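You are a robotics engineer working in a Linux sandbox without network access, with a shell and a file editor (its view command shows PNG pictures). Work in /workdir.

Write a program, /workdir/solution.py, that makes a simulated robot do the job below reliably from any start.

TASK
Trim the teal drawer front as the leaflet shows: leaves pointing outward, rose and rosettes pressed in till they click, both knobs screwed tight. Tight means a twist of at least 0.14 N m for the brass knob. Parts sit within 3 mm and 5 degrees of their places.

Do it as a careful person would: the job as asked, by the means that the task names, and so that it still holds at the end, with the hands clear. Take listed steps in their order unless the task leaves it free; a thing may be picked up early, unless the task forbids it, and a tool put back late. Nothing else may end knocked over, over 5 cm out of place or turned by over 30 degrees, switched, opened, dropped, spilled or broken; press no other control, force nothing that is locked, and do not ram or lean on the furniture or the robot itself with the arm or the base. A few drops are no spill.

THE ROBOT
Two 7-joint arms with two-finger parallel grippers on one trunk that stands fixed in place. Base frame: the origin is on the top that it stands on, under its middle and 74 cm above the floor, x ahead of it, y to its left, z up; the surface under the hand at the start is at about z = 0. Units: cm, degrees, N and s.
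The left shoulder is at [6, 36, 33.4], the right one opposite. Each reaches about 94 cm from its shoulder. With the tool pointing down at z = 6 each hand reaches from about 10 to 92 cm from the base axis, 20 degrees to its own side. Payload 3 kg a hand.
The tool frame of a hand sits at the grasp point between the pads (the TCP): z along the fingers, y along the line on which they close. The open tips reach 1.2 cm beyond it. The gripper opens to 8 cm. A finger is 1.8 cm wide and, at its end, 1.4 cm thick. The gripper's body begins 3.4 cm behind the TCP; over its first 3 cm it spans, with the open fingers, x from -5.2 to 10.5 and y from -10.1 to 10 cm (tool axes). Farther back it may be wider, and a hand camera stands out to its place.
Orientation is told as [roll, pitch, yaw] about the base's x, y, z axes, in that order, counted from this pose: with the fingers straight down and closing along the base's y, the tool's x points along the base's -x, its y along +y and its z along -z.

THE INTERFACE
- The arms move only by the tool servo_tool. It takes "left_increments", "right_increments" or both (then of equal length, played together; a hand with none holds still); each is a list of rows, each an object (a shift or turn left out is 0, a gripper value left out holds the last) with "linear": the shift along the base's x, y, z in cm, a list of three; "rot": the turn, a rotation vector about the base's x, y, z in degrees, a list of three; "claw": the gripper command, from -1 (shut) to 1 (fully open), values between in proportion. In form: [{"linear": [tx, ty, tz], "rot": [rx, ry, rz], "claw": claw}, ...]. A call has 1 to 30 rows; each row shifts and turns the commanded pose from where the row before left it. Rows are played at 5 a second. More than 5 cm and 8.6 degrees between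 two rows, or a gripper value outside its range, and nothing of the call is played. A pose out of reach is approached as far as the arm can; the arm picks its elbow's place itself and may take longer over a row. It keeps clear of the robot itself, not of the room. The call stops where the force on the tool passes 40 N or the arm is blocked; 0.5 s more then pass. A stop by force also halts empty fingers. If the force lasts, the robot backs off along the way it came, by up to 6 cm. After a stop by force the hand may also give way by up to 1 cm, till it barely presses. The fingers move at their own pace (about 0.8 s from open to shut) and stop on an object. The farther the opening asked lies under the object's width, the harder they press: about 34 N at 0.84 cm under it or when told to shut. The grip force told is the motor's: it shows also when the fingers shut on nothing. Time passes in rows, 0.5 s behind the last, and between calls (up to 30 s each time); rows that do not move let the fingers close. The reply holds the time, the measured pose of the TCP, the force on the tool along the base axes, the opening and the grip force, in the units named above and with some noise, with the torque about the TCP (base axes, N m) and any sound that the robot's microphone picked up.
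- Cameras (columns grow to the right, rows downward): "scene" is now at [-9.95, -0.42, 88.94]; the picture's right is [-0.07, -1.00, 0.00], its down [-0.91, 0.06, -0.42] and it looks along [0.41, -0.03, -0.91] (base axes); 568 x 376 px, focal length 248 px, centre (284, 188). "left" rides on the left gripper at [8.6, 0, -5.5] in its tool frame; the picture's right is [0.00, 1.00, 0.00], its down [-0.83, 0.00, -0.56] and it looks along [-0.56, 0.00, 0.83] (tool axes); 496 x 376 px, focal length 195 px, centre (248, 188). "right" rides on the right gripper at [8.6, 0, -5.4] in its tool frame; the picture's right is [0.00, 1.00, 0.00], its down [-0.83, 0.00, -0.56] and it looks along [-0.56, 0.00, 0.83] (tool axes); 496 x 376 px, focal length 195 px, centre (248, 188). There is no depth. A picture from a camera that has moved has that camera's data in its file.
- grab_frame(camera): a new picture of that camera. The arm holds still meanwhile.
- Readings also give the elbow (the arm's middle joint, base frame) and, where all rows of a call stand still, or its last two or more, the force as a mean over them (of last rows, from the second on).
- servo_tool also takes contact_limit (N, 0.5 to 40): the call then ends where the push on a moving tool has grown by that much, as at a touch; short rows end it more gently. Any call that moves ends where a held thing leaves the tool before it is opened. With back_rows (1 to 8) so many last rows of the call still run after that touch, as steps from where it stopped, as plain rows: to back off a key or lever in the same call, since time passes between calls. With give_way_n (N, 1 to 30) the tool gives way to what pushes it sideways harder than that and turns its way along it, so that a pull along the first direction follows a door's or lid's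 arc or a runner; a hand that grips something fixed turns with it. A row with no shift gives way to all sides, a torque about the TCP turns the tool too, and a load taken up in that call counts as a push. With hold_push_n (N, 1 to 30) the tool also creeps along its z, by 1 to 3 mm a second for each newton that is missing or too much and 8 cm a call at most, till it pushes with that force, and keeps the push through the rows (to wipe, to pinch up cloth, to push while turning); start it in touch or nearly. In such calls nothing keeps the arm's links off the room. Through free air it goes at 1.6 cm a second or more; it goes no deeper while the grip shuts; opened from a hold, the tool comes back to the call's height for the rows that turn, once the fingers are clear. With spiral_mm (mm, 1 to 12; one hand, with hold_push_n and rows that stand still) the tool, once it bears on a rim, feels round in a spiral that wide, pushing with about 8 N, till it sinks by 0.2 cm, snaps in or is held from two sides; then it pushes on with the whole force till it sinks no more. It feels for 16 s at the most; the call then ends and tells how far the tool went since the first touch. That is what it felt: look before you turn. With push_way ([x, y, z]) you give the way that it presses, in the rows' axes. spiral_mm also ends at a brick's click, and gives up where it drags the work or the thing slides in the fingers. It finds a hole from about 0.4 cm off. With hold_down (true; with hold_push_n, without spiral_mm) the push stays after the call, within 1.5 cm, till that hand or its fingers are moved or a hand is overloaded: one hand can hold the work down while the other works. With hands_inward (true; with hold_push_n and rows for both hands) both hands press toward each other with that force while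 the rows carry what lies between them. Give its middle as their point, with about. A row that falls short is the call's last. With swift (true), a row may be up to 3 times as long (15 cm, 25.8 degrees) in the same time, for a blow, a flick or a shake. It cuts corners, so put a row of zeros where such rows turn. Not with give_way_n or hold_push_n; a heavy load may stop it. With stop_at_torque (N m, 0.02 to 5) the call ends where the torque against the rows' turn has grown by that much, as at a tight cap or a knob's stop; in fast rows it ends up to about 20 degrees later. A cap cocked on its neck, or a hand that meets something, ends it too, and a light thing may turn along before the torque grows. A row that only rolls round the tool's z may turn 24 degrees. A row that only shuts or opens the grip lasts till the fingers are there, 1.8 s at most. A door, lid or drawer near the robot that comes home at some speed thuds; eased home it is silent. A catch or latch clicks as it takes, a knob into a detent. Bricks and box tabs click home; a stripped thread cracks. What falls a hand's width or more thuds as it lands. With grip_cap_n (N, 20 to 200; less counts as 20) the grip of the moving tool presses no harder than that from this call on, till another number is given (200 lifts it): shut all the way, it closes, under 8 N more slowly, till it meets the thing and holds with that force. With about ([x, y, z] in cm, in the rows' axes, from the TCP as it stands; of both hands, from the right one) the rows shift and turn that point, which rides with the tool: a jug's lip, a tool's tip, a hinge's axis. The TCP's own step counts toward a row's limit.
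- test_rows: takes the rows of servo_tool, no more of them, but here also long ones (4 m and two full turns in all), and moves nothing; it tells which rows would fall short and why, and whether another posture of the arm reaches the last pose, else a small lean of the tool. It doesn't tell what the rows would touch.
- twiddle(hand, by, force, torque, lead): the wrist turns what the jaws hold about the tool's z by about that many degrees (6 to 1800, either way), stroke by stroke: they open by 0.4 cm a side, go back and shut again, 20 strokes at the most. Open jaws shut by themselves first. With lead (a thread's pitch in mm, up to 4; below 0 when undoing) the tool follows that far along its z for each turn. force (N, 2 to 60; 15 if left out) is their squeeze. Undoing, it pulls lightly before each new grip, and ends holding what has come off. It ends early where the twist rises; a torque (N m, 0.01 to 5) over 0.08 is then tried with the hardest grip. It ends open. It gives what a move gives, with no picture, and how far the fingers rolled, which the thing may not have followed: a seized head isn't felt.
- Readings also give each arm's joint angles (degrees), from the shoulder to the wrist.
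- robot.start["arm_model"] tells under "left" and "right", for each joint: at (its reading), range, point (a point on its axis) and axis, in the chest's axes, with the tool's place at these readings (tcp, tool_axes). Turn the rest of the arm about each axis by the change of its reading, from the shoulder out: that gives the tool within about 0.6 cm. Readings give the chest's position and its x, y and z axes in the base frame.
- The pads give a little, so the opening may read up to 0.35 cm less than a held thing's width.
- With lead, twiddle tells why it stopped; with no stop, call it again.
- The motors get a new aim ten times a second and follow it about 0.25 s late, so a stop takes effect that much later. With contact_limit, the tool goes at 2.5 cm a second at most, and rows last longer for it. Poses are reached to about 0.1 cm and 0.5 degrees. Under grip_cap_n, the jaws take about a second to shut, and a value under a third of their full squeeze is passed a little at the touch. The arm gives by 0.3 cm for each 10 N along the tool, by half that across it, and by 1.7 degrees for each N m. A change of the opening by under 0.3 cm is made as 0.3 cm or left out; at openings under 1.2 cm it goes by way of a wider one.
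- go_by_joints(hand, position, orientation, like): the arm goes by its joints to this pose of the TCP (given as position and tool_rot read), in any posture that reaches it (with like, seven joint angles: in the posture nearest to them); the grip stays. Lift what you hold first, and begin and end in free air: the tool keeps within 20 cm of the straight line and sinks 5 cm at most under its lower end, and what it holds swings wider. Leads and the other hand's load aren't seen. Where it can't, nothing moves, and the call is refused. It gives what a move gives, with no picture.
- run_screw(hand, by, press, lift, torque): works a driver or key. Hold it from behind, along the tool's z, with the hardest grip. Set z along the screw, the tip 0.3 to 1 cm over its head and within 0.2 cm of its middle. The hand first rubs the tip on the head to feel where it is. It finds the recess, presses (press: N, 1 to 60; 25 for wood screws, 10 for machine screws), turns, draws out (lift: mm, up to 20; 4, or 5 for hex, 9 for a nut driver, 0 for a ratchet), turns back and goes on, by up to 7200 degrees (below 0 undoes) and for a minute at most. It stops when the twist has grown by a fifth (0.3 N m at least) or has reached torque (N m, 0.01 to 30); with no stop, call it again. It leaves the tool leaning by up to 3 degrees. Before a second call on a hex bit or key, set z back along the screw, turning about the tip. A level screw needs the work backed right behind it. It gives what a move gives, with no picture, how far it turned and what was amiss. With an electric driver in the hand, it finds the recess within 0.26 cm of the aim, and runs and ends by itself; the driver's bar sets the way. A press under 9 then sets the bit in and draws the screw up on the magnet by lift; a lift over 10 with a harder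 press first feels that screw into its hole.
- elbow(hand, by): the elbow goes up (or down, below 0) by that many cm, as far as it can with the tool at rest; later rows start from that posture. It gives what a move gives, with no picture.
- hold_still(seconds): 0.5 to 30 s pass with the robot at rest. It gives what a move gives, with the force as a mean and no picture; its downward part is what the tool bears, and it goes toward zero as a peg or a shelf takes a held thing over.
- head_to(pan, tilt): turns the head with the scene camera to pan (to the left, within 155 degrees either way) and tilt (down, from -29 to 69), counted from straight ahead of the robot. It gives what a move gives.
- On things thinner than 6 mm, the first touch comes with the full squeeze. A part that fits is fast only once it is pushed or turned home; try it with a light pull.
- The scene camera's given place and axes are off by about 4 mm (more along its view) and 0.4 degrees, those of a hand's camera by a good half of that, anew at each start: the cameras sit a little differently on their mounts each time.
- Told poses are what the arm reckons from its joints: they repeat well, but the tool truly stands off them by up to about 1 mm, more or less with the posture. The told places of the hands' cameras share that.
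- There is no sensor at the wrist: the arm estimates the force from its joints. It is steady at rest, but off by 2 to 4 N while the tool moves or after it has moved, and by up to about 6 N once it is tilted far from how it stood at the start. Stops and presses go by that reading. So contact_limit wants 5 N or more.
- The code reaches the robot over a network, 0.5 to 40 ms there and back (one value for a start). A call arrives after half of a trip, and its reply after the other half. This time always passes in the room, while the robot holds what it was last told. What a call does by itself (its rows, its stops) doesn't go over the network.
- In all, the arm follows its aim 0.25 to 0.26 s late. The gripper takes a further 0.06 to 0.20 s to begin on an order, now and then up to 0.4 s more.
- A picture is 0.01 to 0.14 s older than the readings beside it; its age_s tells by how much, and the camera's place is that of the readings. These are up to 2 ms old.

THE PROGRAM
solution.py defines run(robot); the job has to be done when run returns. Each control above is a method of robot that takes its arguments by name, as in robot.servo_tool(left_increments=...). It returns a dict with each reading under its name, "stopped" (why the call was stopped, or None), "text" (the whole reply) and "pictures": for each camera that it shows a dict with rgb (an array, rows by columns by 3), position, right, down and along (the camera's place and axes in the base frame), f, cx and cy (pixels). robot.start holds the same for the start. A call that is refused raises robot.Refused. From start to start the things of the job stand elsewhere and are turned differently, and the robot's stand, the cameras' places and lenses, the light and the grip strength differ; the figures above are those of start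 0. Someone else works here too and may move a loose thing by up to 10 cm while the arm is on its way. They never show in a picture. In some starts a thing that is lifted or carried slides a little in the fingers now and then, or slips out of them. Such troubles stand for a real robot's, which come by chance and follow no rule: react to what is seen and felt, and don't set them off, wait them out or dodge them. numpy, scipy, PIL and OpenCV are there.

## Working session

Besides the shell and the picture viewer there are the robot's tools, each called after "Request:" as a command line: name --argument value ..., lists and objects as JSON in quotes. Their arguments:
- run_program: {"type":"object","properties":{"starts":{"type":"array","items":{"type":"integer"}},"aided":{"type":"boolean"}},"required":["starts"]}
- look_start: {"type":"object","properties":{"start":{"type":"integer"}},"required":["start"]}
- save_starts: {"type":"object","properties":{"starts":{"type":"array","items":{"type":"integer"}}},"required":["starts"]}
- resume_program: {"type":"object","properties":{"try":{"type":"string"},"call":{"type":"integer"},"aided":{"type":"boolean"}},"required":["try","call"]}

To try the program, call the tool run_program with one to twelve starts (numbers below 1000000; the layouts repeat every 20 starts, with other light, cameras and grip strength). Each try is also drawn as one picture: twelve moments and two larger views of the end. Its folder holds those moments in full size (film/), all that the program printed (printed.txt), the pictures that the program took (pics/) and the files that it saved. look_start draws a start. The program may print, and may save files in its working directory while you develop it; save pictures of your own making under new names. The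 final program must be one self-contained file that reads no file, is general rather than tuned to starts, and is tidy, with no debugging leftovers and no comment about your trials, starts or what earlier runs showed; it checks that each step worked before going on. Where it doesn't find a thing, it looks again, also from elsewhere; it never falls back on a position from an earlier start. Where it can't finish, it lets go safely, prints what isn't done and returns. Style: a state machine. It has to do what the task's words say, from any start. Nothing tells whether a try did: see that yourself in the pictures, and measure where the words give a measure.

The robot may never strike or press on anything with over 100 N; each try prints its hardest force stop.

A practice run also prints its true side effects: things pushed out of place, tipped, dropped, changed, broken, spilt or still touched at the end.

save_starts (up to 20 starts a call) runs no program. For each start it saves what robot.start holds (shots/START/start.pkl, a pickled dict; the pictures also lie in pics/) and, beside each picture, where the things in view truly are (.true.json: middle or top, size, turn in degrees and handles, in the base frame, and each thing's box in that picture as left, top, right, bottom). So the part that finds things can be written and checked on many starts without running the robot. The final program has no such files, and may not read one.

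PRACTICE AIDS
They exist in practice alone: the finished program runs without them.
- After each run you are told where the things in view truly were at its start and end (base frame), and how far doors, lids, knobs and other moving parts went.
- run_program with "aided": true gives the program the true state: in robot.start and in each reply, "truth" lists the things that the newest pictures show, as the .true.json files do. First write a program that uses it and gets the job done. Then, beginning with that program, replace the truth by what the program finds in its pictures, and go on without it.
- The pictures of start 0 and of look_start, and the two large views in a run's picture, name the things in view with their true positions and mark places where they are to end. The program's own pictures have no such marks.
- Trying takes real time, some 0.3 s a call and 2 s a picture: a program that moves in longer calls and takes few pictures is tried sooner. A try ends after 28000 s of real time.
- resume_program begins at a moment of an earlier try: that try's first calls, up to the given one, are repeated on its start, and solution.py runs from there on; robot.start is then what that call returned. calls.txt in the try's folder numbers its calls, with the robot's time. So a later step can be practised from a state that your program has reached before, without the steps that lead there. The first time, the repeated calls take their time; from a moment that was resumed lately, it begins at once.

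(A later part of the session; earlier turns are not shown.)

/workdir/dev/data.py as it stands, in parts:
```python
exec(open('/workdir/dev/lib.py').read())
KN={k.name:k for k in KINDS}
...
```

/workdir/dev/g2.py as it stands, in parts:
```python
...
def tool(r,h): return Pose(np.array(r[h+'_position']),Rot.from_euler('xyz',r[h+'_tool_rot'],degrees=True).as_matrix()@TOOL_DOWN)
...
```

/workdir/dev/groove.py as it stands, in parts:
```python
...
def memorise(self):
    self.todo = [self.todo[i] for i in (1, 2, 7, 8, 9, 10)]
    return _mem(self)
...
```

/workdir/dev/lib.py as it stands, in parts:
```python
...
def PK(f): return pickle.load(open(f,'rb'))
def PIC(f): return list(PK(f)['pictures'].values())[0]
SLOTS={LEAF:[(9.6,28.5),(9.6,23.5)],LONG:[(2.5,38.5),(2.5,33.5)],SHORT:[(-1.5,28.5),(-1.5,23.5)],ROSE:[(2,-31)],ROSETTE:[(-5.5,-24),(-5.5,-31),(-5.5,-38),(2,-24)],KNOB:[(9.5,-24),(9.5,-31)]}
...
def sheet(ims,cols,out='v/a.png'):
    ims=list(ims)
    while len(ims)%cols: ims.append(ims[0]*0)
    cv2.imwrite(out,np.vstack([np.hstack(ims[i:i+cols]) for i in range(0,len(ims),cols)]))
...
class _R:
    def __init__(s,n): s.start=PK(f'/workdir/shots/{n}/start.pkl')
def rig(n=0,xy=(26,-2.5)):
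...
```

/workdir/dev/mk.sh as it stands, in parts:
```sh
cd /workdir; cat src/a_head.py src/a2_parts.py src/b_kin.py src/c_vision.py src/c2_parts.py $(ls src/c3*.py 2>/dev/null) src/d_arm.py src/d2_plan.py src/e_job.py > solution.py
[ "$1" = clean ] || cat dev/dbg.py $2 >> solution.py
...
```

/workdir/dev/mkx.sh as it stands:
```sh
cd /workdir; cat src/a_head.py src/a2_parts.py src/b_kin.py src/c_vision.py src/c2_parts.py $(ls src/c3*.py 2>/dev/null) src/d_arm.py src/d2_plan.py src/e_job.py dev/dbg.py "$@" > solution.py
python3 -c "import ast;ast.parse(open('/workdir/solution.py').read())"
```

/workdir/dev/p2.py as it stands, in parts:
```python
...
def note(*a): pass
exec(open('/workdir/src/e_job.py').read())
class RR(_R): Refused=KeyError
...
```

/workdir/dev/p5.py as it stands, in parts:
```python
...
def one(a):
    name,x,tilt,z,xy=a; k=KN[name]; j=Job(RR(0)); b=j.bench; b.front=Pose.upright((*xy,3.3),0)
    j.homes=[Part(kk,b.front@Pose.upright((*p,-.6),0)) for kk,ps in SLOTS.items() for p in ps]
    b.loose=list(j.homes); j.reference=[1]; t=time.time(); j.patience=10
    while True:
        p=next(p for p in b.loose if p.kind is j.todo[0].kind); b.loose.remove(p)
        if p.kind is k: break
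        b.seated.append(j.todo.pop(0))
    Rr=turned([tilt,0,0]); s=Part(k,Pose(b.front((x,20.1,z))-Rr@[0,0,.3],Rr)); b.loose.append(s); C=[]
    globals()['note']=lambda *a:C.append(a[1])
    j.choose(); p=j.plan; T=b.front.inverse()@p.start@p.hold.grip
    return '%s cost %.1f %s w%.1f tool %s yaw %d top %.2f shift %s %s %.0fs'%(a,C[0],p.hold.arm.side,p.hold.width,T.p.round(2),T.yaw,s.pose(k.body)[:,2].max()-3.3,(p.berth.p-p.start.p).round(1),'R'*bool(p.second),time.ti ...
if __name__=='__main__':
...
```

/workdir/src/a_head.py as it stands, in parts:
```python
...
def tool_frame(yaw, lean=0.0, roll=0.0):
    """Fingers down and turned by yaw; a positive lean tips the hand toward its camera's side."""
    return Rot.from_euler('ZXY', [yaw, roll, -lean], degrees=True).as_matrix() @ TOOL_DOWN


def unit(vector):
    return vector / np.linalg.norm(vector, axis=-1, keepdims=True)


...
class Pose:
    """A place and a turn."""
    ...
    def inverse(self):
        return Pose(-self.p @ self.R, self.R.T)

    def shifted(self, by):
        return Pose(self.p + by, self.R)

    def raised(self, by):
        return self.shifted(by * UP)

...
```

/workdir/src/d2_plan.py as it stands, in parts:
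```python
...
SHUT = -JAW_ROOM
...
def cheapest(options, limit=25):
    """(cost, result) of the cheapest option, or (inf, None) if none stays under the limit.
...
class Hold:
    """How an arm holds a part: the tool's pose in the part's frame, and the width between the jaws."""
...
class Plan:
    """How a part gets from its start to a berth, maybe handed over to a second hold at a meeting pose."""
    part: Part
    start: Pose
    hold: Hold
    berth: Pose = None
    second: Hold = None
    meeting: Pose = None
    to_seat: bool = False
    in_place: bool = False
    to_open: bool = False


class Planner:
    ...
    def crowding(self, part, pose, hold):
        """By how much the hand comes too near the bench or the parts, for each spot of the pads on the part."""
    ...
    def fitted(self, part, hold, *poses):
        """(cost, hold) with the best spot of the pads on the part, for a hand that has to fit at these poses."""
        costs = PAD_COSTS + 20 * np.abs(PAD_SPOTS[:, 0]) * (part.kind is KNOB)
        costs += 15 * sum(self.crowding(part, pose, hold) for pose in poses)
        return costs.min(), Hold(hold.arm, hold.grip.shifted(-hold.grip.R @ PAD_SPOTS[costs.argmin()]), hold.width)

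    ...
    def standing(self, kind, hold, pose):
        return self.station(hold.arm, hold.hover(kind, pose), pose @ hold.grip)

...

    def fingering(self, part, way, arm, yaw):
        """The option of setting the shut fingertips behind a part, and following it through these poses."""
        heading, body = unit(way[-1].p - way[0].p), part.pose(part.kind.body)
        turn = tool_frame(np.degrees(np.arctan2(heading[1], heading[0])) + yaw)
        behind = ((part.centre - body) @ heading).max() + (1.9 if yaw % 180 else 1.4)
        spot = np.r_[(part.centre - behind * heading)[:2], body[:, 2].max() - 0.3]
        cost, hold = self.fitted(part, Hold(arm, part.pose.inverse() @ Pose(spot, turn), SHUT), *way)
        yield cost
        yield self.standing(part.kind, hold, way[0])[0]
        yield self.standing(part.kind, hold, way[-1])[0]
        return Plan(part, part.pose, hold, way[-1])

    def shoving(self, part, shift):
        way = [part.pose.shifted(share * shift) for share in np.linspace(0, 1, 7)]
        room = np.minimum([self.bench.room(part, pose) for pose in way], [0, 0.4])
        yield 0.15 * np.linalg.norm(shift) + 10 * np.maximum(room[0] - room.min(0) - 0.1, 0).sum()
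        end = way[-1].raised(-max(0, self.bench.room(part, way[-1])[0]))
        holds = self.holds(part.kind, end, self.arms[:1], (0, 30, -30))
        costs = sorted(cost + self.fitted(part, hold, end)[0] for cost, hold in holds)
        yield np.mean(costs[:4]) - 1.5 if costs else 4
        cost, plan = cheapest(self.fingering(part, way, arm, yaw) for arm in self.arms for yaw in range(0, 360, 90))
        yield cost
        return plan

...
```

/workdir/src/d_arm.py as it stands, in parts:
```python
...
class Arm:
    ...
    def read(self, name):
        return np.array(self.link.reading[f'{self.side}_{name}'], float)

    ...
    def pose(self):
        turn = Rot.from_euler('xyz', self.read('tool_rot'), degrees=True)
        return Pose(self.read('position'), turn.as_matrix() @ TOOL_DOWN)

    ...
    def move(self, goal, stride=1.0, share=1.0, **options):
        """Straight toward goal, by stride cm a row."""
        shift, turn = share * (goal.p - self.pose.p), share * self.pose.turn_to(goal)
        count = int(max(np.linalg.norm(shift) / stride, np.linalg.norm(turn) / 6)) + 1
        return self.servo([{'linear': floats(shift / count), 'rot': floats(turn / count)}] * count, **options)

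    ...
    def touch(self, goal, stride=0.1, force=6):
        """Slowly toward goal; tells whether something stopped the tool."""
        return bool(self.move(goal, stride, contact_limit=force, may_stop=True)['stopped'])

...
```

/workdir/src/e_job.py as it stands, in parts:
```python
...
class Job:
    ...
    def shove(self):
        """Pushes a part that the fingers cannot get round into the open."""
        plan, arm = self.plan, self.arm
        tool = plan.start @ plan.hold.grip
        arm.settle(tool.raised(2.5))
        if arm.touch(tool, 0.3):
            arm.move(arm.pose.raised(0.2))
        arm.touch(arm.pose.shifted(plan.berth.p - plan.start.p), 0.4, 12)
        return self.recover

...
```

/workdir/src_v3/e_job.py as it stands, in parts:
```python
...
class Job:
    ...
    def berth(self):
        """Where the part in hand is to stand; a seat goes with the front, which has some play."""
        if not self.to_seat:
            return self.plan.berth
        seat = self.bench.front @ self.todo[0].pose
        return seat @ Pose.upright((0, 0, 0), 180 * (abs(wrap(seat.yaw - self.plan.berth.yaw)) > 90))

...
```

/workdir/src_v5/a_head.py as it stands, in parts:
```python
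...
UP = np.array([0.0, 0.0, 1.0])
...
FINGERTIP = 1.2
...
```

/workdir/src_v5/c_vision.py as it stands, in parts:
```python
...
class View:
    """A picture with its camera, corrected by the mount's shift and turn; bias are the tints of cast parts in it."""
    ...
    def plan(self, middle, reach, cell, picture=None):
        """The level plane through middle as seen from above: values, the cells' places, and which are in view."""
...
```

```bash
cd /workdir; python3 - <<'E'
p='src/d2_plan.py'; s=open(p).read()
def rep(a,b):
    global s
    assert s.count(a)==1,(a,s.count(a)); s=s.replace(a,b)
i=s.index('    def fingering('); j=s.index('    def shoving(')
s=s[:i]+'''    def fingering(self, part, way, arm, yaw, on_top):
        """The option of setting the shut fingertips behind a part or on its top, and following it through these poses."""
        heading, shell = unit(way[-1].p - way[0].p), part.pose(part.kind.shell)
        turn = tool_frame(np.degrees(np.arctan2(heading[1], heading[0])) + yaw)
        if on_top:
            top = shell[np.argmax(shell[:, 2] - 0.3 * np.linalg.norm(shell - part.centre, axis=1))]
            hold = Hold(arm, part.pose.inverse() @ Pose(top + FINGERTIP * UP, turn), SHUT)
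            cost = 2 + 15 * max(self.crowding(part, pose, hold)[0] for pose in way)
        else:
            behind = ((part.centre - shell) @ heading).max() + (1.9 if yaw % 180 else 1.4)
            spot = np.r_[(part.centre - behind * heading)[:2], part.pose(part.kind.body)[:, 2].max() - 0.3]
            cost, hold = self.fitted(part, Hold(arm, part.pose.inverse() @ Pose(spot, turn), SHUT), *way)
        yield cost
        yield self.standing(part.kind, hold, way[0])[0]
        yield self.standing(part.kind, hold, way[-1])[0]
        return Plan(part, part.pose, hold, way[-1], on_top=on_top)

'''+s[j:]
rep("yield 0.15 * np.linalg.norm(shift) + 10","yield 0.2 * np.linalg.norm(shift) - 0.1 * shift[0] + 10")
rep("cost, plan = cheapest(self.fingering(part, way, arm, yaw) for arm in self.arms for yaw in range(0, 360, 90))",
 "cost, plan = cheapest(self.fingering(part, way, *how) for how in product(self.arms, (0, 90, 180, 270), (False, True)))")
rep("    to_open: bool = False\n","    to_open: bool = False\n    on_top: bool = False\n")
open(p,'w').write(s)
p='src/e_job.py'; s=open(p).read()
rep('''        if arm.touch(tool, 0.3):
            arm.move(arm.pose.raised(0.2))
        arm.touch(arm.pose.shifted(plan.berth.p - plan.start.p), 0.4, 12)
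''','''        if arm.touch(tool.raised(-0.5 * plan.on_top), 0.15):
            arm.move(arm.pose.raised(-0.22 if plan.on_top else 0.15))
        arm.touch(arm.pose.shifted(plan.berth.p - plan.start.p), 0.4, 14)
''')
rep('"""Pushes a part that','"""Pushes or drags a part that')
open(p,'w').write(s)
E
sed -i "s/'R'\*bool(p.second)/'R'*bool(p.second)+'TOP'*p.on_top/" dev/p5.py
export OMP_NUM_THREADS=1 OPENBLAS_NUM_THREADS=1; timeout 560 python3 dev/p5.py
```

```text
('long moulding', 0, 33, -0.75, (26, -2.5)) cost 11.8 right w-1.3 tool [-9.4  19.88  0.8 ] yaw 180 top 0.20 shift [15.  0.  0.]  54s
('long moulding', 2, -33, -0.75, (31, 7.5)) cost 12.2 right w-1.3 tool [-7.4  20.32  0.8 ] yaw 0 top 0.20 shift [11.  0.  0.]  18s
('long moulding', -1, 0, -0.72, (26, -7.5)) cost 12.7 right w-1.3 tool [-10.4   20.1    0.94] yaw 180 top 0.34 shift [15.  0.  0.]  9s
('long moulding', 6, 33, -0.75, (26, -7.5)) cost 12.0 right w-1.3 tool [-3.4  19.88  0.8 ] yaw 180 top 0.20 shift [8. 0. 0.]  17s
('short moulding', 0, 33, -0.75, (26, 2.5)) cost 11.8 right w-1.3 tool [-5.4  19.88  0.8 ] yaw 180 top 0.20 shift [15.  0.  0.]  38s
('short moulding', 3, -33, -0.75, (31, -2.5)) cost 12.1 left w-1.3 tool [-2.4  20.32  0.8 ] yaw 180 top 0.20 shift [11.  0.  0.]  47s
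('short moulding', -2, 0, -0.72, (31, 7.5)) cost 12.5 right w-1.3 tool [-7.4  20.1   0.94] yaw 0 top 0.34 shift [15.  0.  0.]  7s
('short moulding', 9, 90, -1.1, (31, 7.5)) cost 13.4 left w-1.3 tool [ 8.96 19.74  0.8 ] yaw 149 top -0.40 shift [ 6.9 -4.   0. ] TOP 35s
```

```bash
cd /workdir; sed -i 's/(1, 2, 7, 8, 9, 10)/(7, 8, 9, 10)/' dev/groove.py; bash dev/mkx.sh dev/groove.py
```

```text
(no output)
```

Request:
run_program --starts '[21,22,23,24,25]' --aided true

```text
start 21: the program ran to its end; ended at 644 s after 328 calls; force stops 4, the hardest at 41 N; side effects: none; picture: runs/024_start21/film.png
truly, at the start (base frame, cm): long beaded moulding middle [28.5, 31.0, 3.0], turned 0.0 degrees; long beaded moulding middle [28.5, 26.0, 3.0], turned 0.0 degrees; short beaded moulding middle [24.5, 21.0, 3.0], turned 0.0 degrees; short beaded moulding middle [24.5, 16.0, 3.0], turned 0.0 degrees; cast leaf middle [35.3, 21.0, 2.9], turned 0.0 degrees; cast leaf middle [35.3, 16.0, 2.9], turned 0.0 degrees; small cast rosette middle [20.5, -31.5, 3.3], turned -90.0 degrees; small cast rosette middle [28.0, -31.5, 3.3], turned -90.0 degrees; large cast rose middle [28.0, -38.5, 3.6], turned -90.0 degrees; brass knob middle [35.5, -31.5, 3.9], turned -90.0 degrees; brass knob middle [35.5, -38.5, 3.9], turned -90.0 degrees; drawer front leaflet middle [61.0, -7.5, 13.3], turned -90.0 degrees; trim carrying board middle [32.5, -7.5, 1.4], turned -90.0 degrees
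truly, at the end (base frame, cm): long beaded moulding middle [20.0, -7.5, 3.6], turned -90.0 degrees; long beaded moulding middle [28.5, 26.0, 3.0], turned 0.0 degrees; short beaded moulding middle [26.1, -17.5, 3.6], turned 0.0 degrees; short beaded moulding middle [24.5, 16.0, 3.0], turned 0.0 degrees; cast leaf middle [35.4, 21.0, 2.9], turned 0.0 degrees; cast leaf middle [35.4, 16.0, 2.9], turned 0.0 degrees; small cast rosette middle [20.5, -31.5, 3.3], turned -90.0 degrees; small cast rosette middle [20.5, -38.5, 3.3], turned -90.0 degrees; small cast rosette middle [20.5, -45.5, 3.3], turned -90.0 degrees; small cast rosette middle [28.0, -31.5, 3.3], turned -90.0 degrees; large cast rose middle [28.0, -38.5, 3.6], turned -90.0 degrees; brass knob middle [35.5, -31.5, 3.9], turned -90.0 degrees; brass knob middle [35.5, -38.5, 3.9], turned -90.0 degrees
carry: dev drop
carry: the left arm was stopped: stopped (left hand): the force on the tool passed its limit at 40 N (the readings are from after the stop); the commanded pose is now the measured one
recover: the left arm was stopped: stopped (left hand): the force on the tool passed its limit at 40 N (the readings are from after the stop); the commanded pose is now the measured one
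carry: dev drop

start 22: the program ran to its end; ended at 537 s after 284 calls; force stops 0; side effects: none; picture: runs/024_start22/film.png
truly, at the start (base frame, cm): long beaded moulding middle [33.5, 36.0, 3.0], turned 0.0 degrees; long beaded moulding middle [33.5, 31.0, 3.0], turned 0.0 degrees; short beaded moulding middle [29.5, 26.0, 3.0], turned 0.0 degrees; short beaded moulding middle [29.5, 21.0, 3.0], turned 0.0 degrees; cast leaf middle [40.3, 26.0, 2.9], turned 0.0 degrees; cast leaf middle [40.3, 21.0, 2.9], turned 0.0 degrees; small cast rosette middle [25.5, -26.5, 3.3], turned -90.0 degrees; small cast rosette middle [25.5, -33.5, 3.3], turned -90.0 degrees; small cast rosette middle [25.5, -40.5, 3.3], turned -90.0 degrees; small cast rosette middle [33.0, -26.5, 3.3], turned -90.0 degrees; large cast rose middle [33.0, -33.5, 3.6], turned -90.0 degrees; brass knob middle [40.5, -26.5, 3.9], turned -90.0 degrees; brass knob middle [40.5, -33.5, 3.9], turned -90.0 degrees; drawer front leaflet middle [66.4, -0.3, 13.3], turned -90.0 degrees; trim carrying board middle [37.5, -2.5, 1.4], turned -90.0 degrees; drawer front middle [31.0, -2.5, 2.4], turned -90.0 degrees
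truly, at the end (base frame, cm): long beaded moulding middle [33.5, 36.0, 3.0], turned 0.0 degrees; long beaded moulding middle [25.0, -2.5, 3.6], turned 90.0 degrees; short beaded moulding middle [31.0, -12.5, 3.6], turned 180.0 degrees; short beaded moulding middle [29.5, 21.0, 3.0], turned 0.0 degrees; cast leaf middle [40.4, 26.0, 2.9], turned 0.0 degrees; cast leaf middle [40.4, 21.0, 2.9], turned -3.0 degrees; small cast rosette middle [25.5, -26.5, 3.3], turned -90.0 degrees; small cast rosette middle [25.5, -33.5, 3.3], turned -90.0 degrees; small cast rosette middle [25.5, -40.5, 3.3], turned -90.0 degrees; small cast rosette middle [33.0, -26.5, 3.3], turned -90.0 degrees; large cast rose middle [33.0, -33.5, 3.6], turned -90.0 degrees; brass knob middle [40.5, -26.5, 3.9], turned -90.0 degrees; brass knob middle [40.5, -33.5, 3.9], turned -90.0 degrees
carry: dev drop
carry: dev drop

start 23: the program ran to its end; ended at 758 s after 348 calls; force stops 0; side effects: none; picture: runs/024_start23/film.png
truly, at the start (base frame, cm): long beaded moulding middle [28.5, 41.0, 3.0], turned 0.0 degrees; long beaded moulding middle [28.5, 36.0, 3.0], turned 0.0 degrees; short beaded moulding middle [24.5, 31.0, 3.0], turned 0.0 degrees; short beaded moulding middle [24.5, 26.0, 3.0], turned 0.0 degrees; cast leaf middle [35.3, 31.0, 2.9], turned 0.0 degrees; cast leaf middle [35.3, 26.0, 2.9], turned 0.0 degrees; small cast rosette middle [20.5, -21.5, 3.3], turned -90.0 degrees; small cast rosette middle [20.5, -28.5, 3.3], turned -90.0 degrees; small cast rosette middle [20.5, -35.5, 3.3], turned -90.0 degrees; small cast rosette middle [28.0, -21.5, 3.3], turned -90.0 degrees; large cast rose middle [28.0, -28.5, 3.6], turned -90.0 degrees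; brass knob middle [35.5, -21.5, 3.9], turned -90.0 degrees; brass knob middle [35.5, -28.5, 3.9], turned -90.0 degrees; drawer front leaflet middle [61.4, 1.4, 13.3], turned -91.0 degrees; trim carrying board middle [32.5, 2.5, 1.4], turned -90.0 degrees; drawer front middle [26.0, 2.5, 2.4], turned -90.0 degrees
truly, at the end (base frame, cm): long beaded moulding middle [28.5, 41.0, 3.0], turned 0.0 degrees; long beaded moulding middle [27.5, 22.5, 2.4], turned 0.0 degrees; short beaded moulding middle [24.6, 31.1, 3.0], turned 180.0 degrees; short beaded moulding middle [26.0, -7.5, 3.6], turned 0.0 degrees; cast leaf middle [35.4, 31.0, 2.9], turned 0.0 degrees; cast leaf middle [35.4, 26.0, 2.9], turned 0.0 degrees; small cast rosette middle [20.5, -21.5, 3.3], turned -90.0 degrees; small cast rosette middle [20.5, -28.5, 3.3], turned -90.0 degrees; small cast rosette middle [20.5, -35.5, 3.3], turned -90.0 degrees; small cast rosette middle [28.0, -21.5, 3.3], turned -90.0 degrees; large cast rose middle [28.0, -28.5, 3.6], turned -90.0 degrees; brass knob middle [35.5, -21.5, 3.9], turned -90.0 degrees; brass knob middle [35.5, -28.5, 3.9], turned -90.0 degrees
carry: dev drop
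grasp: the fingers met something above the long moulding
grasp: the fingers met something above the long moulding
grasp: the fingers met something above the long moulding
carry: dev drop

start 24: the program ran to its end; ended at 643 s after 318 calls; force stops 0; side effects: none; picture: runs/024_start24/film.png
truly, at the start (base frame, cm): long beaded moulding middle [33.5, 46.0, 3.0], turned 0.0 degrees; long beaded moulding middle [33.5, 41.0, 3.0], turned 0.0 degrees; short beaded moulding middle [29.5, 36.0, 3.0], turned 0.0 degrees; short beaded moulding middle [29.5, 31.0, 3.0], turned 0.0 degrees; cast leaf middle [40.3, 36.0, 2.9], turned 0.0 degrees; cast leaf middle [40.3, 31.0, 2.9], turned 0.0 degrees; small cast rosette middle [25.5, -16.5, 3.3], turned -90.0 degrees; small cast rosette middle [25.5, -23.5, 3.3], turned -90.0 degrees; small cast rosette middle [25.5, -30.5, 3.3], turned -90.0 degrees; small cast rosette middle [33.0, -16.5, 3.3], turned -90.0 degrees; large cast rose middle [33.0, -23.5, 3.6], turned -90.0 degrees; brass knob middle [40.5, -16.5, 3.9], turned -90.0 degrees; brass knob middle [40.5, -23.5, 3.9], turned -90.0 degrees; drawer front leaflet middle [66.0, 7.5, 13.3], turned -90.0 degrees; trim carrying board middle [37.5, 7.5, 1.4], turned -90.0 degrees; drawer front middle [31.0, 7.5, 2.4], turned -90.0 degrees
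truly, at the end (base frame, cm): long beaded moulding middle [33.4, 45.9, 3.0], turned 180.0 degrees; long beaded moulding middle [25.0, 7.5, 3.6], turned 90.0 degrees; short beaded moulding middle [31.0, -2.5, 3.6], turned 0.0 degrees; short beaded moulding middle [29.6, 31.0, 3.0], turned -180.0 degrees; cast leaf middle [40.4, 36.0, 2.9], turned 0.0 degrees; cast leaf middle [40.4, 31.0, 2.9], turned 0.0 degrees; small cast rosette middle [25.5, -16.5, 3.3], turned -90.0 degrees; small cast rosette middle [25.5, -23.5, 3.3], turned -90.0 degrees; small cast rosette middle [25.5, -30.5, 3.3], turned -90.0 degrees; small cast rosette middle [33.0, -16.5, 3.3], turned -90.0 degrees; large cast rose middle [33.0, -23.5, 3.6], turned -90.0 degrees; brass knob middle [40.5, -16.5, 3.9], turned -90.0 degrees; brass knob middle [40.5, -23.5, 3.9], turned -90.0 degrees
carry: dev drop
carry: dev drop

start 25: the program ran to its end; ended at 705 s after 376 calls; force stops 0; side effects: none; picture: runs/024_start25/film.png
truly, at the start (base frame, cm): long beaded moulding middle [33.5, 41.0, 3.0], turned 0.0 degrees; long beaded moulding middle [33.5, 36.0, 3.0], turned 0.0 degrees; short beaded moulding middle [29.5, 31.0, 3.0], turned 0.0 degrees; short beaded moulding middle [29.5, 26.0, 3.0], turned 0.0 degrees; cast leaf middle [40.3, 31.0, 2.9], turned 0.0 degrees; cast leaf middle [40.3, 26.0, 2.9], turned 0.0 degrees; small cast rosette middle [25.5, -21.5, 3.3], turned -90.0 degrees; small cast rosette middle [25.5, -28.5, 3.3], turned -90.0 degrees; small cast rosette middle [25.5, -35.5, 3.3], turned -90.0 degrees; small cast rosette middle [33.0, -21.5, 3.3], turned -90.0 degrees; large cast rose middle [33.0, -28.5, 3.6], turned -90.0 degrees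; brass knob middle [40.5, -21.5, 3.9], turned -90.0 degrees; brass knob middle [40.5, -28.5, 3.9], turned -90.0 degrees; drawer front leaflet middle [66.0, 2.5, 13.3], turned -90.0 degrees; trim carrying board middle [37.5, 2.5, 1.4], turned -90.0 degrees
truly, at the end (base frame, cm): long beaded moulding middle [33.5, 41.0, 3.0], turned 0.0 degrees; long beaded moulding middle [25.0, 2.5, 3.6], turned 90.0 degrees; short beaded moulding middle [29.5, 31.1, 3.0], turned -180.0 degrees; short beaded moulding middle [31.0, -7.5, 3.6], turned 180.0 degrees; cast leaf middle [40.4, 31.0, 2.9], turned 0.0 degrees; cast leaf middle [40.4, 26.0, 2.9], turned 0.0 degrees; small cast rosette middle [25.5, -21.5, 3.3], turned -90.0 degrees; small cast rosette middle [25.5, -28.5, 3.3], turned -90.0 degrees; small cast rosette middle [25.5, -35.5, 3.3], turned -90.0 degrees; small cast rosette middle [33.0, -21.5, 3.3], turned -90.0 degrees; large cast rose middle [33.0, -28.5, 3.6], turned -90.0 degrees; brass knob middle [40.5, -21.5, 3.9], turned -90.0 degrees; brass knob middle [40.5, -28.5, 3.9], turned -90.0 degrees
carry: dev drop
grasp: the fingers met something above the long moulding
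grasp: the fingers met something above the long moulding
carry: dev drop
```

```bash
cd /workdir; python3 dev/ep.py '024_start*' | sed 's/the fingers met something above the [a-z ]*/MET/g' | cut -c1-1000
```

```text
== 024_start21

[56] DROP long moulding [ 0.1 20.   3.4] | ex4 s1.17 t30/43 e-0,0,0.1 > tray c13.8 l l0 w-1.3 | ex4 s1.04 t86/90 e-0.1,-0,0 > tray c10.1 r l0 w1.36 R1.4 !carry:the left arm was stopped: stopped (left han@136 !recover:the left arm was stopped: stopped (left han@137 | ex3 s0.99 t8/7 e-0.4,0.3,0.1 > seat c1.8 l l0 w1.4 F0.01 OK
[205] DROP short moulding [-0.3 19.7  3.3] | ex4 s1.21 t30/44 e-0.1,0,0.2 > tray c13.8 l l0 w-1.3 | ex4 s1.03 t90/90 e-0.1,0,0 > tray c10.0 l l-10 w1.36 R1.4 F-0.03 OK
== 024_start22

[56] DROP long moulding [-0.7 20.5  3.4] | ex4 s1.05 t78/82 e-0.2,0.1,-0.1 > tray c11.6 r l0 w1.36 R1.4 F-0.0 OK
[161] DROP short moulding [ 0.1 19.   3.2] | ex4 s1.19 t34/43 e-0.1,0,0.1 > tray c14.0 l l0 w-1.3 | ex4 s1.08 t91/90 e-0.1,-0,-0 > tray c10.7 l l-10 w1.36 R1.4 F0.01 OK
== 024_start23

[54] DROP long moulding [ 1.2 20.5  3.4] | ex4 s0.95 t35/42 e0.1,-0.1,0.2 > tray c15.6 r l0 w-1.3 | ex4 s0.92 t62/44 e0.1,-0.4,0.2 > tray c20.7 l l0 w-1.3 | ex4 s0.93 t61/44 e-0,-0.4,0.2 > tray c21.7 l l10 w1.58 R1.4 !grasp:MET@151 | ex4 s0.93 t34/43 e-0,-0.1,0.2 > tray c23.0 r l10 w1.66 R1.4 !grasp:MET@183 | ex4 s0.93 t35/42 e0,-0,0.2 > tray c21.5 l l0 w-1.3 | ex4 s0.93 t35/44 e0.2,-0.1,0.2 > tray c24.5 l l20 w1.66 R1.4 !grasp:MET@241 > seat c0.4 r l0 w1.4
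[261] DROP short moulding [ 2.4 19.9  3.3] | ex4 s1.14 t90/93 e0,-0.1,0 > tray c10.0 l l-10 w1.36 R1.4 F-0.02 OK
== 024_start24

[55] DROP long moulding [ 2.3 20.4  3.3] | ex4 s1.15 t36/43 e0.2,-0,0.2 > tray c14.3 r l0 w-1.3 | ex4 s1.19 t30/43 e0.1,-0.1,0.1 > tray c12.5 r l0 w1.66 R1.4 F-0.05 OK
[192] DROP short moulding [ 1.6 19.8  3.3] | ex4 s1.18 t35/43 e0.2,-0.1,0.2 > tray c14.1 r l0 w-1.3 | ex4 s1.02 t87/90 e0.1,0,0.1 > tray c10.1 r l10 w1.36 R1.4 F-0.04 OK
== 024_start25

[56] DROP long moulding [-1.1 20.2  3.4] | ex4 s1.07 t1/0 e-0.1,-0.1,-0 > seat c11.8 r l0 w1.4 !grasp:MET@90 | ex4 s1.04 t1/0 e-0.1,-0.1,-0 > seat c11.7 r l0 w1.4 !grasp:MET@123 | ex4 s1.05 t1/0 e-0,-0.1,-0 > tray c10.6 r l0 w-1.3 | ex4 s1.01 t0/0 e-0.1,-0.1,-0 > seat c1.2 l l0 w1.4 F-0.0 OK
[221] DROP short moulding [-0.2 19.8  3.2] | ex4 s1.19 t33/43 e-0.1,-0.1,0.2 > tray c13.8 r l0 w-1.3 | ex4 s1.23 t30/43 e-0.1,-0.1,0.1 > tray c19.1 l l0 w-1.3 | ex4 s1.04 t89/90 e-0.1,-0.1,-0 > tray c10.1 l l-10 w1.36 R1.4 F-0.03 OK
```

```bash
cd /workdir; sed -n '/^12[6-9] /,/^140 /p' runs/024_start21/log.txt | cut -c1-190; grep -n "passed its" runs/024_start21/log.txt | cut -c1-150;  awk '/^PLAN.* w -1.3/{n++; on=1} /go_by|^FOUND/{if(seen){on=0;seen=0}} on&&/^PLAN/{print substr($0,1,170)} on&&/contact_limit.: (6|14)/{seen=1} on&&seen{print substr($0,1,150)}' runs/024_start23/log.txt | grep -v "limit': 15" | head -24
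```

```text
126  268.1 servo l 34.04 41.99 51.98 | 0.2 -0.1 -0.2 F 1.9 2.9 -2.1 g 3.14 0.1   
127  270.2 go_by l 48.55 9.45 30.3 | -45.1 8.1 -0.1 F 2.5 2.9 0.1 g 3.14 0.1 [24, -8, -3, 138, 58, 55, -13]  
128  271.8 servo l 47.72 3.35 24.42 | -45.1 7.6 -0.2 F 4.5 3.9 -0.2 g 3.14 0.1   
129  274.1 servo l 47.29 0.93 21.93 | -45.1 7.6 -0.2 F 2.9 3.2 -0.2 g 3.14 0.1  {'contact_limit': 10} 
130  275.0 servo l 47.4 0.91 21.95 | -45.0 8.1 -0.2 F 2.8 3.6 -0.5 g 1.31 28.9   
131  275.9 servo r 39.67 -0.21 23.16 | 45.2 8.0 -0.1 F 1.7 0.2 0.6 g 3.08 0.0   
132  277.8 servo r 39.99 -2.3 25.32 | 44.7 8.1 -0.2 F 1.1 -0.1 0.1 g 3.08 0.0   
133  279.3 servo r 40.81 -8.75 31.66 | 45.2 8.0 -0.3 F 1.2 0.5 1.5 g 3.08 0.0   
134  281.6 go_by r 33.98 -41.99 51.99 | 0.2 -0.3 0.0 F 0.6 0.9 -0.6 g 3.08 0.1 [-12, -48, 0, 132, 0, 95, -12]  
135  283.7 go_by l 60.65 4.08 40.29 | -8.7 -36.6 -45.8 F 2.6 1.4 0.1 g 1.31 28.7 [28, -1, 1, 120, 36, 33, -46]  
136  285.6 go_by l 65.26 9.88 39.96 | 4.5 -3.5 -95.3 F 1.5 0.9 -1.9 g 1.3 28.6 [28, 13, -6, 94, 4, 69, -73]  stopped (left hand): the force on the tool passed its limit at 40 N (the readings
TROUBLE carry long0 Trouble('the left arm was stopped: stopped (left hand): the force on the tool passed its limit at 40 N (the readings are from after the stop); the commanded pose is now t
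137  286.8 go_by l 65.4 8.98 41.34 | 6.2 -7.6 -94.7 F -1.3 2.2 -1.2 g 1.3 28.7 [28, 12, -5, 94, 7, 66, -74]  stopped (left hand): the force on the tool passed its limit at 40 N (the readings
TROUBLE recover long0 Trouble('the left arm was stopped: stopped (left hand): the force on the tool passed its limit at 40 N (the readings are from after the stop); the commanded pose is now
138  287.7 servo l 65.43 9.0 41.15 | 6.4 -7.6 -94.6 F 1.9 2.6 -1.6 g 1.31 28.8  {'contact_limit': 8} stopped in row 2 (left hand): the force on the tool passed its limit at 40 N (the reading
139  288.6 servo l 65.43 9.0 41.15 | 6.4 -7.6 -94.6 F 2.0 2.7 -1.2 g 2.51 0.1   heard: thud, thud | 
140  290.1 servo l 65.4 8.96 43.18 | 6.3 -7.6 -94.6 F 2.7 1.3 -0.5 g 2.51 0.0  {'contact_limit': 15} 
149:136  285.6 go_by l 65.26 9.88 39.96 | 4.5 -3.5 -95.3 F 1.5 0.9 -1.9 g 1.3 28.6 [28, 13, -6, 94, 4, 69, -73]  stopped (left hand): the force on the
150:TROUBLE carry long0 Trouble('the left arm was stopped: stopped (left hand): the force on the tool passed its limit at 40 N (the readings are from 
151:137  286.8 go_by l 65.4 8.98 41.34 | 6.2 -7.6 -94.7 F -1.3 2.2 -1.2 g 1.3 28.7 [28, 12, -5, 94, 7, 66, -74]  stopped (left hand): the force on the
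152:TROUBLE recover long0 Trouble('the left arm was stopped: stopped (left hand): the force on the tool passed its limit at 40 N (the readings are fro
153:138  287.7 servo l 65.43 9.0 41.15 | 6.4 -7.6 -94.6 F 1.9 2.6 -1.6 g 1.31 28.8  {'contact_limit': 8} stopped in row 2 (left hand): the force on th
178:162  322.2 go_by l 62.33 3.48 25.8 | -22.8 15.0 83.0 F 1.7 0.5 7.7 g 8.0 0.1 [87, 25, -58, 119, 53, 28, 79]  stopped (left hand): the force on the
PLAN long0 right [27.25 22.27  2.31] [-0.05 -0.75  2.33] yaw 0 lean 0 w -1.3 second None tray  berth [42.2 22.2  2.3] cpu 47
86  169.5 servo r 27.23 23.08 4.62 | 0.4 -0.1 0.0 F -0.7 0.7 2.8 g 0.0 22.3  {'contact_limit': 6} stopped in row 20 (right hand): TOUCH
87  170.2 servo r 27.23 23.06 4.6 | 0.6 -0.1 0.0 F -0.9 1.6 4.9 g 0.0 22.1   
88  171.5 servo r 28.04 23.04 4.59 | 0.5 -0.1 -0.1 F 0.7 0.4 2.5 g 0.0 22.5  {'contact_limit': 14} stopped in row 4 (right hand): TOUCH
89  172.2 servo r 27.99 23.01 4.55 | 0.6 -0.1 0.0 F -0.6 1.2 3.9 g 0.0 22.3   
91  174.9 servo r 27.91 22.97 9.38 | 0.4 -0.1 0.0 F -1.1 0.5 -0.1 g 0.0 21.7   
92  175.6 servo l 33.96 41.98 52.03 | 0.2 0.0 -0.3 F -0.3 0.6 -0.7 g 7.94 0.0   
93  176.7 servo r 30.97 21.19 9.4 | 0.4 0.0 0.0 F -2.3 -0.5 0.7 g 0.0 22.6   
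PLAN long0 left [27.39 21.87  2.48] [0.3  1.66 1.47] yaw 0 lean 0 w -1.3 second None tray  berth [42.4 21.9  2.5] cpu 85
119  255.5 servo l 27.14 22.42 4.6 | 0.4 -0.1 0.2 F 0.4 1.1 0.6 g 0.0 23.1  {'contact_limit': 6} stopped in row 21 (left hand): TOUCH
120  256.2 servo l 27.14 22.45 4.55 | 0.5 -0.1 0.1 F 0.8 1.7 6.7 g 0.0 23.9   
121  257.3 servo l 27.38 22.41 4.51 | 0.4 -0.1 0.1 F 1.6 0.7 2.9 g 0.0 23.8  {'contact_limit': 14} stopped in row 3 (left hand): TOUCH
122  258.0 servo l 27.34 22.39 4.51 | 0.4 -0.1 0.1 F 2.1 1.1 4.6 g 0.0 23.7   
124  260.9 servo l 27.27 22.4 9.33 | 0.4 -0.1 0.2 F -0.1 -0.2 -0.2 g 0.0 23.3   
PLAN long0 left [27.41 22.28  2.37] [-0.34  0.91  2.26] yaw 90 lean 0 w -1.3 second None tray  berth [42.4 22.2  2.4] cpu 179
211  479.7 servo l 27.8 22.86 4.63 | -0.4 0.3 90.0 F -1.1 -0.7 1.7 g 0.0 23.3  {'contact_limit': 6} stopped in row 21 (left hand): TOUCH
212  480.4 servo l 27.8 22.87 4.61 | -0.4 0.2 90.0 F -0.7 2.1 10.8 g 0.0 22.9   
213  481.5 servo l 28.02 22.88 4.51 | -0.2 0.0 90.1 F -2.3 1.1 6.2 g 0.0 23.8  {'contact_limit': 14} stopped in row 3 (left hand): TOUCH
214  482.2 servo l 28.02 22.88 4.51 | -0.2 0.1 90.1 F -2.2 1.0 6.0 g 0.0 23.6   
216  485.1 servo l 28.02 22.76 9.38 | -0.4 0.1 90.0 F -0.2 -0.2 -0.6 g 0.0 22.6   
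```

```bash
cd /workdir; ls runs/024_start21/film | head -20; sed -n '/^PLAN long0 right/,/^126 /p' runs/024_start21/log.txt | cut -c1-190 | tail -22; sed -n '/^158 /,/^166 /p' runs/024_start21/log.txt | cut -c1-170
```

```text
00_0s.png
01_20s.png
02_57s.png
03_79s.png
04_99s.png
05_151s.png
06_209s.png
07_286s.png
08_349s.png
09_432s.png
10_580s.png
11_644s.png
108   picture p027_long0
109  204.3 go_by l 42.77 4.94 13.47 | 4.5 -11.2 3.6 F 3.4 1.5 -0.3 g 8.0 0.0 [98, 14, -54, 144, 0, 23, 49]  
110  209.4 go_by l 45.04 7.61 17.64 | -8.5 -2.3 176.7 F 1.9 2.4 -1.8 g 8.0 0.1 [24, 6, 14, 135, -10, 46, -139]  
111  211.1 go_by l 38.22 12.81 10.49 | -0.1 -21.9 134.8 F 1.3 2.3 -1.0 g 8.0 0.1 [3, 12, 33, 141, -13, 51, -178]  
112   picture p028_long0
EXAMINED 4 [(1.04, [40.15, 11.78, 2.21], 86), (1.03, [40.06, 11.81, 2.2], 88)] ('TRUTH', [40.2, 11.8, 2.2], -4.0, 90, [1.5, 2.9])
COST 10.1
PLAN long0 right [40.17 12.08  2.18] [-0.5  -0.9   0.68] yaw 176 lean 0 w 1.36 second (1.4, array([7.3 , 0.  , 1.35])) tray  berth [28.5 31.   2.7] cpu 98
113  242.6 servo r 33.96 -42.0 51.96 | -0.1 -0.1 0.2 F -0.1 0.3 0.8 g 2.66 0.0   
114  245.4 go_by l 45.81 30.21 32.21 | -14.4 9.1 -109.5 F 1.2 2.3 0.0 g 8.0 0.1 [-4, -17, 16, 136, -6, 73, -95]  
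115  248.0 go_by l 34.02 41.99 52.0 | 0.2 -0.1 -0.1 F 1.6 3.1 -2.1 g 8.0 0.1 [-12, -47, 0, 132, 0, 95, -12]  
116  250.1 go_by r 52.35 -18.48 36.38 | 0.7 2.1 87.7 F 0.1 -0.3 0.3 g 2.66 0.0 [20, -10, 1, 124, -2, 67, -66]  
117  252.1 go_by r 40.64 11.48 9.21 | 4.3 0.1 176.5 F 1.6 -0.4 -0.2 g 2.66 0.0 [56, 29, -1, 116, -3, 39, -120]  
118  253.6 servo r 40.64 11.41 5.06 | 3.7 0.0 175.8 F 0.5 -0.7 1.1 g 2.66 0.0   
119  254.3 servo r 40.63 11.41 4.95 | 3.8 0.0 175.8 F 0.4 -0.4 1.1 g 2.66 0.0   
120  255.8 servo r 40.62 11.48 3.21 | 4.2 0.0 176.3 F 0.2 -0.8 0.4 g 2.66 0.1  {'contact_limit': 10} 
121  256.7 servo r 40.61 11.47 3.2 | 4.2 0.0 176.3 F 0.1 -0.8 0.4 g 1.28 29.6   
122  258.2 servo r 40.62 11.41 4.42 | 4.2 0.0 176.3 F 0.5 0.5 -0.7 g 1.28 29.3  {'contact_limit': 15} 
123  259.7 servo r 40.62 11.5 9.37 | 4.3 0.0 176.3 F 0.4 0.7 -1.6 g 1.28 29.7   
124  266.3 servo r 39.68 -0.21 23.18 | 44.8 8.1 0.2 F 1.8 -0.2 0.3 g 1.28 29.0   
125  267.0 servo r 39.68 -0.19 23.17 | 44.8 8.1 -0.2 F 1.6 -0.2 0.0 g 1.28 28.9   
126  268.1 servo l 34.04 41.99 51.98 | 0.2 -0.1 -0.2 F 1.9 2.9 -2.1 g 3.14 0.1   
158  315.5 go_by l 51.13 18.97 10.5 | 0.2 -22.3 20.0 F 1.5 1.3 -0.8 g 7.99 0.1 [39, 28, -5, 120, 139, -25, -89]  
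159   picture p034_long0
160  317.1 go_by l 69.67 6.38 37.29 | -51.2 -31.8 51.2 F 4.3 0.3 -0.4 g 7.99 0.1 [48, 21, -15, 95, 128, -15, -63]  
161  321.0 go_by l 65.04 -1.09 32.21 | -30.4 19.0 75.0 F 3.0 3.3 1.4 g 7.99 0.1 [84, 25, -56, 110, 57, 29, 73]  
162  322.2 go_by l 62.33 3.48 25.8 | -22.8 15.0 83.0 F 1.7 0.5 7.7 g 8.0 0.1 [87, 25, -58, 119, 53, 28, 79]  stopped (left hand): the force on the tool passed its limit a
EXAMINED 3 [(0.99, [48.84, 18.37, 2.01], 8), (0.89, [47.29, 18.67, 2.17], 9)] ('TRUTH', [49.2, 18.1, 1.9], -12.0, 7, [-0.2, 4.0])
COST 1.8
PLAN long0 left [48.81 18.41  1.71] [0.6  0.   1.44] yaw -12 lean 0 w 1.4 second None seat  berth [20.  -7.6  3.3] cpu 105
163  327.1 servo l 62.43 3.47 25.55 | -21.8 15.0 83.6 F 2.2 1.8 -0.8 g 2.72 0.1   
164  328.2 go_by l 64.73 2.52 33.72 | -29.5 15.0 68.7 F 3.5 2.6 -0.7 g 2.72 0.1 [75, 15, -48, 114, 42, 29, 72]  
165  330.1 go_by l 58.34 13.16 23.81 | -5.8 -14.7 5.6 F 2.4 1.6 -0.2 g 2.72 0.0 [34, 5, -10, 132, -2, 27, 31]  
166  331.2 go_by l 48.28 18.35 10.46 | 5.8 -0.1 -11.9 F 1.6 2.9 -0.5 g 2.72 0.0 [24, 11, -1, 144, -13, 26, 23]  
```

View /workdir/runs/024_start21/film.png

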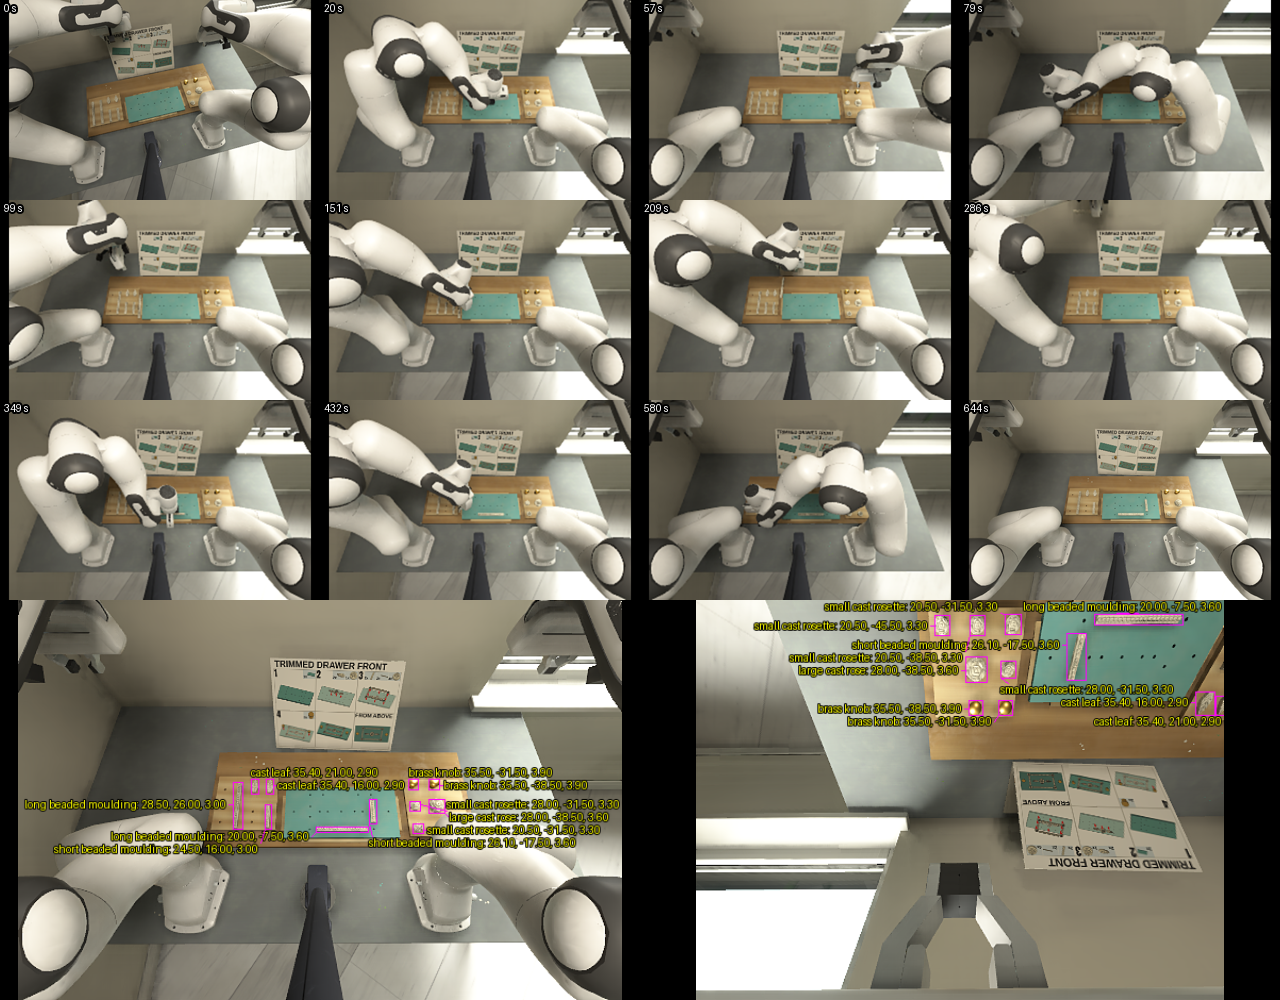

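```bash
cd /workdir; ls shots | tr '\n' ' '; cat > dev/w1.py <<'E'
exec(open('/workdir/dev/lib.py').read())
ims=[]
for n in sorted(map(int,os.listdir('shots')))[:20]:
    s=PK(f'shots/{n}/start.pkl'); v=View(s['pictures']['scene'])
    rgb,pl,seen=v.plan(np.array([50,0,0.]),(50,90),0.6)
    im=np.clip(rgb*seen[...,None]*1.2,0,255).astype(np.uint8)[::-1,::-1,::-1].copy()
    for x in (60,70,80,90):
        r=int((100-x)/0.6); cv2.line(im,(0,r),(14,r),(0,0,255),1); cv2.line(im,(285,r),(300,r),(0,0,255),1)
    cv2.putText(im,str(n),(20,160),0,.5,(0,0,255),1); ims.append(im)
sheet(ims,4)
E
python3 dev/w1.py; for d in runs/020* runs/021* runs/023* runs/024*; do awk '$3=="go_by"{if($5>m)m=$5; if($5>58)n++} END{printf "%s:%d/%d ", FILENAME, m, n}' $d/log.txt | sed 's#runs/##;s#/log.txt##'; done
```

```text
0 1 10 11 12 13 14 15 16 17 18 19 2 3 4 5 6 7 8 9 020_start1:71/5 020_start2:59/1 020_start3:61/3 020_start4:73/4 021_start20:69/14 021_start21:62/5 021_start22:57/0 021_start23:66/13 021_start24:63/4 021_start25:70/12 021_start26:62/10 021_start27:62/5 023_start20:57/0 023_start21:58/1 023_start22:58/1 023_start23:64/9 023_start24:63/9 023_start25:62/2 024_start21:69/14 024_start22:64/3 024_start23:58/7 024_start24:69/10 024_start25:63/3 
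```

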